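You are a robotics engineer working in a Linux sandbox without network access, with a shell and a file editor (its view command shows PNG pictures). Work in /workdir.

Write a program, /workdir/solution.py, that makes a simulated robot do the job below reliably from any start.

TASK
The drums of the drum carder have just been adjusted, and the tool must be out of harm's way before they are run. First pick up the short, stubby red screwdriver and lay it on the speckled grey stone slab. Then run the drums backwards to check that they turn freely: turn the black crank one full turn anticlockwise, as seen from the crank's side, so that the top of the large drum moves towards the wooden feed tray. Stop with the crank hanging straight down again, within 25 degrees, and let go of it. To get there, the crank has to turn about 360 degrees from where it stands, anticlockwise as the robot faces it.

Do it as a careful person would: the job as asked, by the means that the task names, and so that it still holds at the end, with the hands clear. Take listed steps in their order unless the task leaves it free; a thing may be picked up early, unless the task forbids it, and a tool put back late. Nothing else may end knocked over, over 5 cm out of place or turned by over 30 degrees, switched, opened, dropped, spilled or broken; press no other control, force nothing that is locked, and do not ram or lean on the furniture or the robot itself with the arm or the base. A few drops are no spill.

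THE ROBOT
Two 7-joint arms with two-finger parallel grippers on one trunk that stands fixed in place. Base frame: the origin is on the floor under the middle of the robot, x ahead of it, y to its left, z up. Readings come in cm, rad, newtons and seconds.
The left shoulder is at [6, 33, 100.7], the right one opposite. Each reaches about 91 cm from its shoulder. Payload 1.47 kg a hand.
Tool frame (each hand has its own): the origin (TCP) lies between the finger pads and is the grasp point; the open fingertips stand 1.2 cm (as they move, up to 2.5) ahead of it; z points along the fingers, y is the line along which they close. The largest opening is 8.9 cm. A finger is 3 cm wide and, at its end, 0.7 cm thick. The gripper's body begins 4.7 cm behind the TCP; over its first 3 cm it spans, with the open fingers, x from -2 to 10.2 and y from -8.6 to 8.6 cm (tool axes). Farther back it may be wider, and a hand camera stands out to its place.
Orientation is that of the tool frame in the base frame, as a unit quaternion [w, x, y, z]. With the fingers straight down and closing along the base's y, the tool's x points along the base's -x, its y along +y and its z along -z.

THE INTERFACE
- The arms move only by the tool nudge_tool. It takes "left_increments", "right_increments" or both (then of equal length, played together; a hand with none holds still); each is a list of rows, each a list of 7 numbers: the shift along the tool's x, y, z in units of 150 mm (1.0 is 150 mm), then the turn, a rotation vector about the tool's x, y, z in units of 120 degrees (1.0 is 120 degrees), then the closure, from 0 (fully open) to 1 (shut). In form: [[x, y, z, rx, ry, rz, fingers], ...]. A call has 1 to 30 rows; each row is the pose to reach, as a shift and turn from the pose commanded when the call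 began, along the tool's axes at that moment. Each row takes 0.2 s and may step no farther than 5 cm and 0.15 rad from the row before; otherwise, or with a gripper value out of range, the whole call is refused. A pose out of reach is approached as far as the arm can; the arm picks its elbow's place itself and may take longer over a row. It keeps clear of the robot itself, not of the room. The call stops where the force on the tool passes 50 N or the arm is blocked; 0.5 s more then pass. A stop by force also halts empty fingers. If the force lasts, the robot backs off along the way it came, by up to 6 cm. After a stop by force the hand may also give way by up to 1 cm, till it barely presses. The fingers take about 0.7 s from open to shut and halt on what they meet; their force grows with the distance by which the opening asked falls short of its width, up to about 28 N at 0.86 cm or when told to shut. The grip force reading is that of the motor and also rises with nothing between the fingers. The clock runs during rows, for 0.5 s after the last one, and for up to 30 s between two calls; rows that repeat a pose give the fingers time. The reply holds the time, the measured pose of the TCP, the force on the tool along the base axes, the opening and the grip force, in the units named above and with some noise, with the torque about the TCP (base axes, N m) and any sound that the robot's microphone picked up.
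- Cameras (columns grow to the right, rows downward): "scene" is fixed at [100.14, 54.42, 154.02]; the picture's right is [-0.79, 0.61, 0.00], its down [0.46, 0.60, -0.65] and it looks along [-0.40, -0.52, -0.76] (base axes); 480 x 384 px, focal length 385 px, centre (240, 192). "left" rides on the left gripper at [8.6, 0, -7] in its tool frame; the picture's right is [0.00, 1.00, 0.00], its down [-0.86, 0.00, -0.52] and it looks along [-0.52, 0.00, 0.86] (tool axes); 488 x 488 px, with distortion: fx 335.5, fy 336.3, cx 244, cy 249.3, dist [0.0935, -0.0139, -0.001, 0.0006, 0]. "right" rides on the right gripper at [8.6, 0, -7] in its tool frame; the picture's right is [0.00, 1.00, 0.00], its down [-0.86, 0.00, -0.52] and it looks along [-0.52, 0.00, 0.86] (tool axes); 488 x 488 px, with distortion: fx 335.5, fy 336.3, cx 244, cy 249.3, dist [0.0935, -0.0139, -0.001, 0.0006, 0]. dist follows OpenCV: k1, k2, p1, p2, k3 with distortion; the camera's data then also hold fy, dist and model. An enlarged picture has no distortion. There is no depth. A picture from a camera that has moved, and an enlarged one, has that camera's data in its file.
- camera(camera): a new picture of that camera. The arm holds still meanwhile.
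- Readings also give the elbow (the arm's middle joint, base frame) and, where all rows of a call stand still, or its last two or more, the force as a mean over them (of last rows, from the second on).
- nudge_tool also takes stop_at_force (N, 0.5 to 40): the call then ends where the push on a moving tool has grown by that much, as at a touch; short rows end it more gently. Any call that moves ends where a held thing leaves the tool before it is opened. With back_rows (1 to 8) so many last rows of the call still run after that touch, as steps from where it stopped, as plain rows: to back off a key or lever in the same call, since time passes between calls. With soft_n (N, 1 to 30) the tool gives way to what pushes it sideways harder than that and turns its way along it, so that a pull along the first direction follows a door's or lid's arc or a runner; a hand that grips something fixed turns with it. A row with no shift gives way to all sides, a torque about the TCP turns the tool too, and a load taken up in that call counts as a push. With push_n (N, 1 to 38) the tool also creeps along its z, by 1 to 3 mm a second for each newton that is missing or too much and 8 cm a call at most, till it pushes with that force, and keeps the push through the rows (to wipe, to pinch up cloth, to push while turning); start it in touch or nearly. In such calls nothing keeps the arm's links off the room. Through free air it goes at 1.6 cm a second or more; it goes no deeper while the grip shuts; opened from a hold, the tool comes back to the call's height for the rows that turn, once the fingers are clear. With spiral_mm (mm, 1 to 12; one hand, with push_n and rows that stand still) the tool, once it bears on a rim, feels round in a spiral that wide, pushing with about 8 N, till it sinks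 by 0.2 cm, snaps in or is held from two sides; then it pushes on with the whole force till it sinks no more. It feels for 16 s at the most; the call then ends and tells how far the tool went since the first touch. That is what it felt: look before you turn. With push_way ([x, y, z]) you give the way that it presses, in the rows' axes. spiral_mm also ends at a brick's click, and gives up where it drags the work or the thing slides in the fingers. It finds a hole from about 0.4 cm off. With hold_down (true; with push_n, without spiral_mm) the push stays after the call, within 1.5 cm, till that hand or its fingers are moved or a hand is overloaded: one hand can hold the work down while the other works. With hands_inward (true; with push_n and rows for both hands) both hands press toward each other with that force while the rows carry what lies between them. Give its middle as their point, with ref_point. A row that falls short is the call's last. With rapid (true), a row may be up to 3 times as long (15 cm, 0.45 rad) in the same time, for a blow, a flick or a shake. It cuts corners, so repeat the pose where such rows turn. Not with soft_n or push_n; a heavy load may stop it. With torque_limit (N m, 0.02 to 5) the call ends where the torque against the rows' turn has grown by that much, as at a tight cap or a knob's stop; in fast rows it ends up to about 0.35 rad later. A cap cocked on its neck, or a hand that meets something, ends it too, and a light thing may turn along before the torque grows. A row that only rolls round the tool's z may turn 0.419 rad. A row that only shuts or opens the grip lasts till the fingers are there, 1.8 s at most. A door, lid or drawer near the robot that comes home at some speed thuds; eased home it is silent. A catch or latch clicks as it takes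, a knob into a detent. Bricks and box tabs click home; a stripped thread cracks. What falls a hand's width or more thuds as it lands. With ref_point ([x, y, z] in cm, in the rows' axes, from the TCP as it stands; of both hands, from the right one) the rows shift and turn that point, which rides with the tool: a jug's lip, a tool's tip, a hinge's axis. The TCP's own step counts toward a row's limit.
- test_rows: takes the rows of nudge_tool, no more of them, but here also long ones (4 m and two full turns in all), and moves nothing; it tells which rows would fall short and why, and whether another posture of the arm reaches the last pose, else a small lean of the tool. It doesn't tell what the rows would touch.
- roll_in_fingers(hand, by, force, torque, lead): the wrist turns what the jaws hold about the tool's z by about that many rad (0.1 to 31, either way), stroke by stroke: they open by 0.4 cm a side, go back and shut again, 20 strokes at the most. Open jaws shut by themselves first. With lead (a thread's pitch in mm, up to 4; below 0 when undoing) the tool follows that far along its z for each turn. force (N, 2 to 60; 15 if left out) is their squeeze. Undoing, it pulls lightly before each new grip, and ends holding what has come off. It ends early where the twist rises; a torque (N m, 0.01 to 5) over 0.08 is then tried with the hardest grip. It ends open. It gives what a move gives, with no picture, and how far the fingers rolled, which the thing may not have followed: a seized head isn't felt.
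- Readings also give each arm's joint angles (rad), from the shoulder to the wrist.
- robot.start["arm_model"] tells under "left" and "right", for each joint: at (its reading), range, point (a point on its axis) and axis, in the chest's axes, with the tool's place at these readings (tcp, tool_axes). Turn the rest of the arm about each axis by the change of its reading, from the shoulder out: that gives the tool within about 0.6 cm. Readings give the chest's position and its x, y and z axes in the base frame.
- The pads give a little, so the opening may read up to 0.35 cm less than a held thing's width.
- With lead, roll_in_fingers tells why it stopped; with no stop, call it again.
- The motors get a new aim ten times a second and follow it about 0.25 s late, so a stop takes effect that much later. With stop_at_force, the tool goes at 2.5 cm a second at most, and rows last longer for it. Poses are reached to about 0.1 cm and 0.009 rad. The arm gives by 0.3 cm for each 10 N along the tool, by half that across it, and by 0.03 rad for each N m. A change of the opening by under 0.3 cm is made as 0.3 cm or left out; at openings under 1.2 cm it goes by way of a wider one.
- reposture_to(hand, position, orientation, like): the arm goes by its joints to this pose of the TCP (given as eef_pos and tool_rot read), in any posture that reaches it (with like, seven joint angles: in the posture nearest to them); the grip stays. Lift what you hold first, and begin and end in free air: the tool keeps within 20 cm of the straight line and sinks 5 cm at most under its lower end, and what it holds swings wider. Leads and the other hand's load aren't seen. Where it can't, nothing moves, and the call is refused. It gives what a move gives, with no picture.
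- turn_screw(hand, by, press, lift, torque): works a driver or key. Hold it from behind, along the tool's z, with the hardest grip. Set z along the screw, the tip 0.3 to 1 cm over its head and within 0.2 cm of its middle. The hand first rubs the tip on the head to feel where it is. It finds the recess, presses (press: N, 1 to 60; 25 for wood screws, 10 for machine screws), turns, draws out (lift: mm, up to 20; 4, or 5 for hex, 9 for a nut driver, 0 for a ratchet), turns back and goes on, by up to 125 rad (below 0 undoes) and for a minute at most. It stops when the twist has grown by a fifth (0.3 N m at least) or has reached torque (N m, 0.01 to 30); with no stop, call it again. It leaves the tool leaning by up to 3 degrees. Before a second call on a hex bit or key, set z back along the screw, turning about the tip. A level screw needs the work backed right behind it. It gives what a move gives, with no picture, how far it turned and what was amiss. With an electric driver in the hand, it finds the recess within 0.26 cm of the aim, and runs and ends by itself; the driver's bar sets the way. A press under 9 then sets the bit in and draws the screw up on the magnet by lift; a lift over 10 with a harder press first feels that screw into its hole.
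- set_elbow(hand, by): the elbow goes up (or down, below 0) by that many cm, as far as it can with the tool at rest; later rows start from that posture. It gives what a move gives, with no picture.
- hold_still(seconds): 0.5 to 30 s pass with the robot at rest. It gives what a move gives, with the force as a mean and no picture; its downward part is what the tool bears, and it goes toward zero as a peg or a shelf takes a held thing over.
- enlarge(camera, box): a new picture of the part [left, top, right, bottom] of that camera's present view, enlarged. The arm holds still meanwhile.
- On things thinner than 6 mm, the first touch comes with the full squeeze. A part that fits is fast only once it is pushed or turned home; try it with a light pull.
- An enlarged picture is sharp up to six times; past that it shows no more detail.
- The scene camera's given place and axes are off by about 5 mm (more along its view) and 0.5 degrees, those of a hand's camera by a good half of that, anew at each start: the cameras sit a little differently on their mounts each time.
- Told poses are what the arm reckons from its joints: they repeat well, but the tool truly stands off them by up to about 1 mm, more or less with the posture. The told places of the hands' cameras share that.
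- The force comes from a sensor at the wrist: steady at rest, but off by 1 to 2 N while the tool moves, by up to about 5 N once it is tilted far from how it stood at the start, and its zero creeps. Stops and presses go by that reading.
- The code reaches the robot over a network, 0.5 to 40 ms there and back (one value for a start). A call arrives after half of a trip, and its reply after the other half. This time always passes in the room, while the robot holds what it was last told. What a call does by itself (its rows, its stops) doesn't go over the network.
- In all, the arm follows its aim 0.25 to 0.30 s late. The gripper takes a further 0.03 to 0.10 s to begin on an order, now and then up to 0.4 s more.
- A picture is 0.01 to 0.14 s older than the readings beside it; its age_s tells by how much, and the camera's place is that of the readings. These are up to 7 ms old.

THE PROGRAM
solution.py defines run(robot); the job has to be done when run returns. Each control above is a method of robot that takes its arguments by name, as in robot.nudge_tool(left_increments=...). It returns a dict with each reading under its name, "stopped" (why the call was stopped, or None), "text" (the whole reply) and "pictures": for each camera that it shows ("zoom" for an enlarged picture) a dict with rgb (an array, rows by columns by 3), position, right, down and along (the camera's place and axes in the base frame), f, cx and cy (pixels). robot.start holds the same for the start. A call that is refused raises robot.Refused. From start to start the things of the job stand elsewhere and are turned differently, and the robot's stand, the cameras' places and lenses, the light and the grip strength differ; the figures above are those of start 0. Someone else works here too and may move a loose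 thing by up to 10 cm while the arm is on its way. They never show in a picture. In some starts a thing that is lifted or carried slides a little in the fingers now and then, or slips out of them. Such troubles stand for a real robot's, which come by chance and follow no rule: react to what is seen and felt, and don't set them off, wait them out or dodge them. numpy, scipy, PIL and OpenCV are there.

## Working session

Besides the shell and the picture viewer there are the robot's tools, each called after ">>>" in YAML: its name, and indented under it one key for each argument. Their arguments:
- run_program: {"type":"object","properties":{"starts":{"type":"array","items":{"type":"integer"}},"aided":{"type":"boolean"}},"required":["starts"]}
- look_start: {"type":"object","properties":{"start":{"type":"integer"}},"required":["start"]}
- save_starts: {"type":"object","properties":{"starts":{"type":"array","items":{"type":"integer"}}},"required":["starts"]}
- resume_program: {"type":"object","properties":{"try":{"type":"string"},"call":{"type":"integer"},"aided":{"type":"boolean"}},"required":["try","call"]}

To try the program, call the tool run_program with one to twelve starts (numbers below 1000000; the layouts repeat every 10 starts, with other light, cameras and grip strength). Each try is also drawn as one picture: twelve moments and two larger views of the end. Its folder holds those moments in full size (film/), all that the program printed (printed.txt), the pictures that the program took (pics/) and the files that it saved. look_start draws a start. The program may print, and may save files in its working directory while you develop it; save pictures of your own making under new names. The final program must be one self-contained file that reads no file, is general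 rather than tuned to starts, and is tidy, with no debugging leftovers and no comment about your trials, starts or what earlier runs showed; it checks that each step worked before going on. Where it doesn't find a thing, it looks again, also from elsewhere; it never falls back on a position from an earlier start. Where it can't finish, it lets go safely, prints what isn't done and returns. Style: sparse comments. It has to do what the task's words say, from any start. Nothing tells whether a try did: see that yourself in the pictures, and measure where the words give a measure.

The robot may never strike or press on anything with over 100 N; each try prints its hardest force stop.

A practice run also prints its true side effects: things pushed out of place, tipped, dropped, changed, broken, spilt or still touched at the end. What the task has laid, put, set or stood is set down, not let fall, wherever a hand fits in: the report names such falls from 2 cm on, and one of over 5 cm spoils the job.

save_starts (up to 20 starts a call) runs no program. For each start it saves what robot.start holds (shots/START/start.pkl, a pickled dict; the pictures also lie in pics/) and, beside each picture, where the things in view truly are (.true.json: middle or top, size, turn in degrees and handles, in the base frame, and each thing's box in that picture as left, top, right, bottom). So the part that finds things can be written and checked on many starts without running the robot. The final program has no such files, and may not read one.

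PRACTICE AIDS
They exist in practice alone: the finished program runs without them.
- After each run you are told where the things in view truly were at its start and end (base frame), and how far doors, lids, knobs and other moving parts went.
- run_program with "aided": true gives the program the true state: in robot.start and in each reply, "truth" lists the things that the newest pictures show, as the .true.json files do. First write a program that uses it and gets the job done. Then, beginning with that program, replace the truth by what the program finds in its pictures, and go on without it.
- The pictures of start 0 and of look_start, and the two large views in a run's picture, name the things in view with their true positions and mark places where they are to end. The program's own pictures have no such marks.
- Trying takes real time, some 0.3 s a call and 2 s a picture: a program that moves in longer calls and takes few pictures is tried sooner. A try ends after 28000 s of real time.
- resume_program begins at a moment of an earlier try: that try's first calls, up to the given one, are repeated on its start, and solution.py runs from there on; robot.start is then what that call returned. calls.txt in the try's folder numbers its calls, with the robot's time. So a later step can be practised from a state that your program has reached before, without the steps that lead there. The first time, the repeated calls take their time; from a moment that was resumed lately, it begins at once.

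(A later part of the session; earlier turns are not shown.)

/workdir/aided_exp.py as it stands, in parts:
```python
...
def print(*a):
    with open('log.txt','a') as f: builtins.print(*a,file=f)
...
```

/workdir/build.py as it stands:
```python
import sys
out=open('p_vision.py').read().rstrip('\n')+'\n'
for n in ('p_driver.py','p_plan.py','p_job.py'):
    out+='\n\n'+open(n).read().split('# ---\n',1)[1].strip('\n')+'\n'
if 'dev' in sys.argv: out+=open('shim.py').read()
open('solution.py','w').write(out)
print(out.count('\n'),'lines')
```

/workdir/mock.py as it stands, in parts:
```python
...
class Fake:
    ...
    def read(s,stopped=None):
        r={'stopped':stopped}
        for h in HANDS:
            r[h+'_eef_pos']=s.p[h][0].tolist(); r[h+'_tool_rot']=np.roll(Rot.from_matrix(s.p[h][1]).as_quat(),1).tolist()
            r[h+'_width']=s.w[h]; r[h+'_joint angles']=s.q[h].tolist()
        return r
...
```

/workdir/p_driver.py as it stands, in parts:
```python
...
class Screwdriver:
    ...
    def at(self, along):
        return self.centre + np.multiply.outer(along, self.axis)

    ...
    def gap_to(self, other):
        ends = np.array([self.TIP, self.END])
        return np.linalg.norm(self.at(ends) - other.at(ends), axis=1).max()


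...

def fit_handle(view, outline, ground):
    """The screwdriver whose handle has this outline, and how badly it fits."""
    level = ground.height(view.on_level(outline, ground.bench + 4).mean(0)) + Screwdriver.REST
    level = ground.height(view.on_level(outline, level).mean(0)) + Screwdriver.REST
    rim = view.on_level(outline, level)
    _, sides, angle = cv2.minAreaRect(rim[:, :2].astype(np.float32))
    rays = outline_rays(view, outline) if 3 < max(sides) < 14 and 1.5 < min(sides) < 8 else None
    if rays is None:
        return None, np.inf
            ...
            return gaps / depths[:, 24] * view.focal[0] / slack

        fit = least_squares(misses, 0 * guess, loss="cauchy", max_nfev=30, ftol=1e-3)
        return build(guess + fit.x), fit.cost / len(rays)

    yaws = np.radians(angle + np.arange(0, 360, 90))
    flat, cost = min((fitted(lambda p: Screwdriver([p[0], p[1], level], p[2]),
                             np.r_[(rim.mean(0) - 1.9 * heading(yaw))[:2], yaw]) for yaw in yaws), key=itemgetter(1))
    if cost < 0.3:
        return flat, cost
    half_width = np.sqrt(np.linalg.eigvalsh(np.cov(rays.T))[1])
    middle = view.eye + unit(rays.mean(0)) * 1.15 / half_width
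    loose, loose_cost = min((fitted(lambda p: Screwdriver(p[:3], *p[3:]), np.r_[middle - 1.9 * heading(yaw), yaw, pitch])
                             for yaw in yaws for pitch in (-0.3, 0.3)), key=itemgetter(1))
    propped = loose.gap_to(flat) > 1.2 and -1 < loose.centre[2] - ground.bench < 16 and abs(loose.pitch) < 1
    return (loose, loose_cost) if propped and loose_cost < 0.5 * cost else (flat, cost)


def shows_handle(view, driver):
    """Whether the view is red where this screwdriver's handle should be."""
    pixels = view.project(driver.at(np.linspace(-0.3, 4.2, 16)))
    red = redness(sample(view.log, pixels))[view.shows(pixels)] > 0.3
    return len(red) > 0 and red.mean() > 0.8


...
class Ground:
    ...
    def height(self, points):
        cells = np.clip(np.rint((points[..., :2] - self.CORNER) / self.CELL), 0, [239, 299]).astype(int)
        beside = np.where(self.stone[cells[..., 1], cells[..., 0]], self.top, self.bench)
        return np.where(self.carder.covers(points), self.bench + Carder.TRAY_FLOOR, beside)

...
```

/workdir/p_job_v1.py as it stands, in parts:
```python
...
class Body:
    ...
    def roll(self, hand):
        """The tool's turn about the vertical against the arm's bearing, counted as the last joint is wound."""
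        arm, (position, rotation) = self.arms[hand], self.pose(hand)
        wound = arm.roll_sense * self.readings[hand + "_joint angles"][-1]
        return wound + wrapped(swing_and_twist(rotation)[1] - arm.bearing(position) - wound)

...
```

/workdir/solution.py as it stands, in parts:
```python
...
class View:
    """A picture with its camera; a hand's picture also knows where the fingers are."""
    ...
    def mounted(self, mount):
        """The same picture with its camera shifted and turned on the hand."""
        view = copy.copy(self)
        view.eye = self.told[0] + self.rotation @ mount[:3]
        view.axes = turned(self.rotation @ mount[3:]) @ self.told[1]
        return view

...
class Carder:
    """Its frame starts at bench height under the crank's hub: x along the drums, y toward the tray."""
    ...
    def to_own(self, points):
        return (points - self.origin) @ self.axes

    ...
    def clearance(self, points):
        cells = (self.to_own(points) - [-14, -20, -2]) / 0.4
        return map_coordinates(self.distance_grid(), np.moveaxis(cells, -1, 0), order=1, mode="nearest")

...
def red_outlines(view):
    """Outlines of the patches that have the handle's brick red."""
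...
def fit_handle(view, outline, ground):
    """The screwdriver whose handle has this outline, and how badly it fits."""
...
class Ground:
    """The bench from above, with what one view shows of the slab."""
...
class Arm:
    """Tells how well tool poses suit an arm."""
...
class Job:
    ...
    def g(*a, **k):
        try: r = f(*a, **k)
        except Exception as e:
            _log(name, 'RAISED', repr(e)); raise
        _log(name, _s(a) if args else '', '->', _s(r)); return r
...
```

```bash
cd /workdir && grep -v "^   " runs/031_start7333/log.txt | sed 's/TRUE granit.*//' | cut -c1-230 | sed -n 1,110p
```

```text
best_fit  -> (C[[52.91 -8.43 80.18] -44.98], ., 0.97)
slab_middle  -> [59.19 20.74 81.78]
TRUTH {'name': 'stubby screwdriver', 'centre': [74.2, 5.3, 87.6], 'size': [9.5, 3.1, 2.7], 'yaw': 135.0, 'tilt': 22, 'foot_top_z': [84.6, 90.6]}
view 1 left TRUE stubby [74.2, 5.3, 87.6] yaw 135.0 tilt 22 
best_fit  -> (C[[52.86 -8.5  80.03] -44.91], ., 0.94)
fit_handle  -> (D[[74.22  5.34 85.96] own [ 5.35 24.89  5.93] yaw 312.6 pitch 0.0], 0.19)
plan_grasp  -> None
plan_drag  -> DR[left way [ 9.86 -1.37  0.  ] z [ 0.59  0.01 -0.81] at [ 7.17 25.01 10.22] sc 5.8]
draw_out  -> [80.24 -2.59 85.96]
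view 2 left TRUE stubby [74.6, 5.1, 86.6] yaw 133.0 tilt 8 
fit_handle  -> (D[[74.57  4.94 85.96] own [ 5.89 24.84  5.93] yaw 313.6 pitch 0.0], 0.04)
fit_handle  -> (None, inf)
plan_grasp  -> None
plan_drag  -> DR[left way [ 9.36 -1.34  0.  ] z [ 0.61 -0.01 -0.79] at [ 7.67 25.27 10.18] sc 5.8]
draw_out  -> [80.26 -2.62 85.96]
view 3 left TRUE stubby [80.3, -2.3, 85.9] yaw 133.0 tilt 0 
fit_handle  -> (D[[80.18 -2.43 85.96] own [15.06 23.59  5.93] yaw 313.2 pitch 0.0], 0.13)
plan_grasp  -> G[-4.4 w1.7 s1 -3.0 [26.  1.  0.] hold 0.88 sc 6.11]
view 4 left TRUE stubby [80.3, -2.3, 85.9] yaw 133.0 tilt 0 
fit_handle  -> (D[[80.12 -2.34 85.96] own [14.95 23.6   5.93] yaw 313.2 pitch 0.0], 0.07)
view 5 left TRUE stubby [80.3, -2.3, 85.9] yaw 133.0 tilt 0 
fit_handle  -> (D[[80.17 -2.37 85.96] own [15.01 23.62  5.93] yaw 313.0 pitch 0.0], 0.07)
view 6 left TRUE stubby [80.3, -2.3, 85.9] yaw 133.0 tilt 0 
fit_handle  -> (D[[80.2  -2.43 85.96] own [15.07 23.6   5.93] yaw 313.3 pitch 0.0], 0.08)
pick_up  -> True
lay_on_slab RAISED Slipped()
view 7 left TRUE stubby [79.3, -1.5, 85.9] yaw 133.0 tilt 0 
fit_handle  -> (D[[79.13 -1.58 85.96] own [13.72 23.45  5.93] yaw 313.3 pitch 0.0], 0.08)
plan_grasp  -> G[-4.4 w1.7 s1 -3.0 [20.  2.  0.] hold 1.08 sc 6.09]
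view 8 left TRUE stubby [79.3, -1.5, 85.9] yaw 133.0 tilt 0 
fit_handle  -> (D[[79.15 -1.61 85.96] own [13.75 23.44  5.93] yaw 313.3 pitch 0.0], 0.07)
view 9 left TRUE stubby [79.3, -1.5, 85.9] yaw 133.0 tilt 0 
fit_handle  -> (D[[79.17 -1.59 85.96] own [13.75 23.47  5.93] yaw 313.3 pitch 0.0], 0.10)
view 10 left TRUE stubby [79.3, -1.5, 85.9] yaw 133.0 tilt 0 
fit_handle  -> (D[[79.18 -1.59 85.96] own [13.76 23.47  5.93] yaw 313.5 pitch 0.0], 0.11)
pick_up  -> True
plan_laying  -> ([56.63 23.55 84.81], #, D[[59.19 20.74 83.11] own [-16.17  25.18   3.08] yaw 313.3 pitch 0.0])
lay_on_slab RAISED Slipped()
view 11 left TRUE stubby [75.8, 2.4, 86.4] yaw 134.0 tilt 6 
fit_handle  -> (D[[75.69  2.33 85.96] own [ 8.51 23.79  5.93] yaw 314.1 pitch 0.0], 0.13)
plan_grasp  -> None
plan_drag  -> DR[left way [ 6.77 -0.29  0.  ] z [ 0.58  0.11 -0.81] at [10.39 23.51 10.19] sc 5.8]
draw_out  -> [80.27 -2.65 85.96]
view 12 left TRUE stubby [80.2, -2.3, 85.9] yaw 134.0 tilt 0 
fit_handle  -> (D[[80.14 -2.38 85.96] own [14.99 23.59  5.93] yaw 313.8 pitch 0.0], 0.14)
fit_handle  -> (None, inf)
plan_grasp  -> G[-4.4 w1.7 s1 -2.9 [26.  1. -0.] hold 0.85 sc 6.12]
view 13 left TRUE stubby [80.2, -2.3, 85.9] yaw 134.0 tilt 0 
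fit_handle  -> (D[[80.09 -2.31 85.96] own [14.91 23.61  5.93] yaw 313.7 pitch 0.0], 0.08)
view 14 left TRUE stubby [80.2, -2.3, 85.9] yaw 134.0 tilt 0 
fit_handle  -> (D[[80.07 -2.33 85.96] own [14.91 23.58  5.93] yaw 313.7 pitch 0.0], 0.06)
view 15 left TRUE stubby [80.2, -2.3, 85.9] yaw 134.0 tilt 0 
fit_handle  -> (D[[80.1  -2.33 85.96] own [14.93 23.6   5.93] yaw 313.7 pitch 0.0], 0.08)
pick_up  -> True
plan_laying  -> ([56.44 23.67 84.85], #, D[[59.19 20.74 83.11] own [-16.17  25.18   3.08] yaw 313.8 pitch 0.0])
lay_on_slab RAISED Slipped()
view 16 left TRUE stubby [75.1, 3.6, 86.5] yaw 131.0 tilt 7 
fit_handle  -> (D[[74.98  3.54 85.96] own [ 7.17 24.14  5.93] yaw 311.9 pitch 0.0], 0.10)
plan_grasp  -> G[-4.4 w3.1 s1 -5.3 [ 18. -43. -23.] hold 0.10 sc 4.47]
plan_drag  -> DR[left way [ 8.09 -0.64  0.  ] z [ 0.57  0.11 -0.82] at [ 9.11 23.77 10.18] sc 5.8]
draw_out  -> [80.26 -2.63 85.96]
view 17 left TRUE stubby [80.3, -2.4, 85.9] yaw 132.0 tilt 0 
fit_handle  -> (D[[80.21 -2.47 85.96] own [15.1  23.58  5.93] yaw 311.8 pitch 0.0], 0.13)
plan_grasp  -> G[-4.4 w1.7 s1 -2.9 [27.  0.  0.] hold 0.90 sc 6.04]
view 18 left TRUE stubby [80.3, -2.4, 85.9] yaw 132.0 tilt 0 
fit_handle  -> (D[[80.19 -2.4  85.96] own [15.05 23.61  5.93] yaw 311.6 pitch 0.0], 0.08)
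view 19 left TRUE stubby [80.3, -2.4, 85.9] yaw 132.0 tilt 0 
fit_handle  -> (D[[80.19 -2.4  85.96] own [15.04 23.62  5.93] yaw 311.8 pitch 0.0], 0.06)
view 20 left TRUE stubby [80.3, -2.4, 85.9] yaw 132.0 tilt 0 
fit_handle  -> (D[[80.19 -2.44 85.96] own [15.07 23.59  5.93] yaw 311.6 pitch 0.0], 0.06)
pick_up  -> True
lay_on_slab RAISED Slipped()
view 21 left TRUE stubby [80.0, -1.9, 85.9] yaw 133.0 tilt 0 
fit_handle  -> (D[[79.86 -1.94 85.96] own [14.49 23.71  5.93] yaw 312.6 pitch 0.0], 0.06)
plan_grasp  -> G[-4.4 w1.7 s1 -3.0 [25. -1.  0.] hold 0.91 sc 5.99]
view 22 left TRUE stubby [80.0, -1.9, 85.9] yaw 133.0 tilt 0 
fit_handle  -> (D[[79.84 -1.95 85.96] own [14.48 23.68  5.93] yaw 312.6 pitch 0.0], 0.07)
view 23 left TRUE stubby [80.0, -1.9, 85.9] yaw 133.0 tilt 0 
fit_handle  -> (D[[79.87 -1.93 85.96] own [14.48 23.72  5.93] yaw 312.6 pitch 0.0], 0.07)
view 24 left TRUE stubby [80.0, -1.9, 85.9] yaw 133.0 tilt 0 
fit_handle  -> (D[[79.87 -1.95 85.96] own [14.5  23.71  5.93] yaw 312.6 pitch 0.0], 0.08)
pick_up  -> True
plan_laying  -> ([56.46 23.67 84.82], #, D[[59.19 20.74 83.11] own [-16.17  25.18   3.08] yaw 312.6 pitch 0.0])
view 25 left TRUE stubby [59.3, 20.6, 87.1] yaw 133.0 tilt 0 
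slab_middle  -> [59.56 20.14 81.63]
view 26 left TRUE stubby [59.3, 20.7, 84.2] yaw 133.0 tilt 1 
carries  -> True
view 27 left TRUE stubby [59.3, 20.7, 83.0] yaw 133.0 tilt 1 
carries  -> True
lay_on_slab  -> [59.19 20.74 83.11]
view 28 left TRUE stubby [59.3, 20.7, 82.9] yaw 133.0 tilt 0 
fit_handle  -> (D[[59.23 20.69 82.96] own [-16.1   25.17   2.93] yaw 312.9 pitch 0.0], 0.12)
slab_middle  -> [59.26 19.86 81.63]
```

```bash
cd /workdir && python3 build.py && cat > t41.py <<'E'
import pickle, json, glob, sys, cv2, numpy as np
from solution import *
np.set_printoptions(precision=2, suppress=True, linewidth=200)
ref = pickle.load(open('runs/029_start7333/v03.pkl','rb'))
carder, mounts = Carder(ref['place']), ref['mounts']
v0 = View(ref['pic'], 'left', ref['last'])
camR = v0.rotation.T @ v0.told[1]; camP = v0.rotation.T @ (v0.told[0] - v0.position)
def load(f, opening):
    pic = json.load(open(f[:-4]+'.json')); pic['rgb'] = cv2.imread(f)[..., ::-1]
    R = np.column_stack([pic[k] for k in ('right','down','along')]) @ camR.T
    q = np.roll(Rot.from_matrix(R).as_quat(), 1)
    rd = {'left_eef_pos': np.array(pic['position']) - R @ camP, 'left_tool_rot': q, 'left_width': opening}
    return View(pic, 'left', rd).mounted(mounts['left'])
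if __name__ == '__main__':
    start = pickle.load(open('shots/7333/start.pkl','rb')); arm = Arm('left', start)
    print('true own', carder.to_own(np.array([74.2,5.3,87.6])), 'pitch -22')
    for n in (25,29,31,34,36,39,41,43,46,48,50,53,55,57,60,63):
        v = load(f'runs/028_start7333/pics/{n:03d}_left.png', 1.7); g = Ground(v, carder)
        for o in red_outlines(v):
            d, c = fit_handle(v, o, g)
            if d: print(n, carder.to_own(d.centre), round(np.degrees(d.yaw)), round(np.degrees(d.pitch)), round(c,2), 'eye', carder.to_own(v.eye))
E
python3 t41.py
```

```text
1248 lines
true own [ 5.34 24.89  7.57] pitch -22
25 [ 5.2  24.81  7.64] 315 -21 0.22 eye [-3.97 27.11 33.37]
29 [ 5.33 24.8   7.61] 315 -23 0.18 eye [ 3.05 25.06 27.22]
31 [ 5.32 24.83  7.58] 315 -23 0.17 eye [ 4.27 25.   22.59]
34 [ 5.16 24.82  5.93] 315 0 0.43 eye [ 4.89 24.99 20.46]
36 [ 5.34 24.81  7.72] 315 -24 0.17 eye [ 2.99 25.14 28.17]
39 [ 5.31 24.81  7.64] 315 -21 0.05 eye [ 8.87 24.66 25.72]
41 [ 5.26 24.82  7.54] 315 -17 0.07 eye [ 8.96 24.69 20.94]
43 [ 5.33 24.83  7.69] 315 -21 0.04 eye [ 8.68 24.71 26.85]
46 [ 5.31 24.84  7.57] 315 -23 0.16 eye [ 3.8  24.81 27.08]
48 [ 5.33 24.8   7.59] 315 -23 0.14 eye [ 4.75 24.77 22.47]
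50 [ 5.17 24.82  5.93] 315 0 0.39 eye [ 5.33 24.66 20.31]
53 [ 5.34 24.81  7.63] 315 -23 0.15 eye [ 3.46 24.83 28.07]
55 [ 5.25 24.86  5.93] 314 0 0.35 eye [ 5.33 24.8  26.96]
57 [ 5.33 24.81  7.51] 315 -22 0.1 eye [ 5.08 24.8  27.9 ]
60 [ 5.22 24.62  5.93] 317 0 0.34 eye [ 4.36 28.68 26.35]
63 [ 5.25 24.58  5.93] 317 0 0.36 eye [ 4.21 28.9  27.32]
```

```bash
cd /workdir && nproc && ls runs | sed 's/_.*//' | sort | uniq -c | tr '\n' ' ' && ls runs/*/v*.pkl | wc -l && grep -n "def fit_handle" -A36 p_driver.py | head -5 && cat > t42.py <<'E'
import pickle, glob, sys, numpy as np, re
from multiprocessing import Pool
import solution as S
from solution import *
src = open('solution.py').read()
body = src[src.index('def fit_handle'):src.index('def shows_handle')]
body = body.replace('def fit_handle', 'def both').replace('    if cost < 0.3:\n        return flat, cost\n', '')
body = body[:body.index('    propped =')] + '    return flat, cost, loose, loose_cost\n'
exec(body, S.__dict__)
def one(f):
    d = pickle.load(open(f, 'rb'))
    if d.get('cam') != 'left' or not d.get('truth') or d.get('place') is None or not d.get('mounts'): return []
    T = [t for t in d['truth'] if 'stubby' in t['name']]
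    if not T: return []
    if d['last']['left_width'] < 0.95 and d['last']['left_width'] > 0.3: return []
    carder = Carder(d['place']); v = View(d['pic'], 'left', d['last']).mounted(d['mounts']['left']); g = Ground(v, carder)
    out = []
    for o in red_outlines(v):
        r = S.both(v, o, g)
        if r[0] is None or np.linalg.norm(r[0].centre - T[0]['centre']) > 6: continue
        flat, c, loose, lc = r
        pts = flat.at(np.linspace(flat.TIP, flat.END, 20))
        out.append(dict(f=f, tilt=T[0]['tilt'], c=c, lc=lc, ef=np.linalg.norm(flat.centre - T[0]['centre']), el=np.linalg.norm(loose.centre - T[0]['centre']),
                        gap=loose.gap_to(flat), pitch=np.degrees(loose.pitch), wall=carder.clearance(pts).min(), gr=(pts[:,2]-g.height(pts)).min(), own=carder.to_own(np.array(T[0]['centre']))))
    return out
if __name__ == '__main__':
    cv2.setNumThreads(1)
    R = sum(Pool().map(one, sorted(glob.glob('runs/*/v*.pkl')), 4), [])
    pickle.dump(R, open('t42.pkl', 'wb')); print(len(R))
E
OMP_NUM_THREADS=1 timeout 560 python3 t42.py
```

```text
2
      1 002       1 003       1 004      12 005       1 008       1 009       8 010       1 012       6 013      10 014       1 016       8 017       6 020      10 021      12 022      12 023       1 024       3 025       2 026       1 027      12 028       1 029       1 031 920
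70:def fit_handle(view, outline, ground):
71-    """The screwdriver whose handle has this outline, and how badly it fits."""
72-    level = ground.height(view.on_level(outline, ground.bench + 4).mean(0)) + Screwdriver.REST
73-    level = ground.height(view.on_level(outline, level).mean(0)) + Screwdriver.REST
74-    rim = view.on_level(outline, level)
342
```

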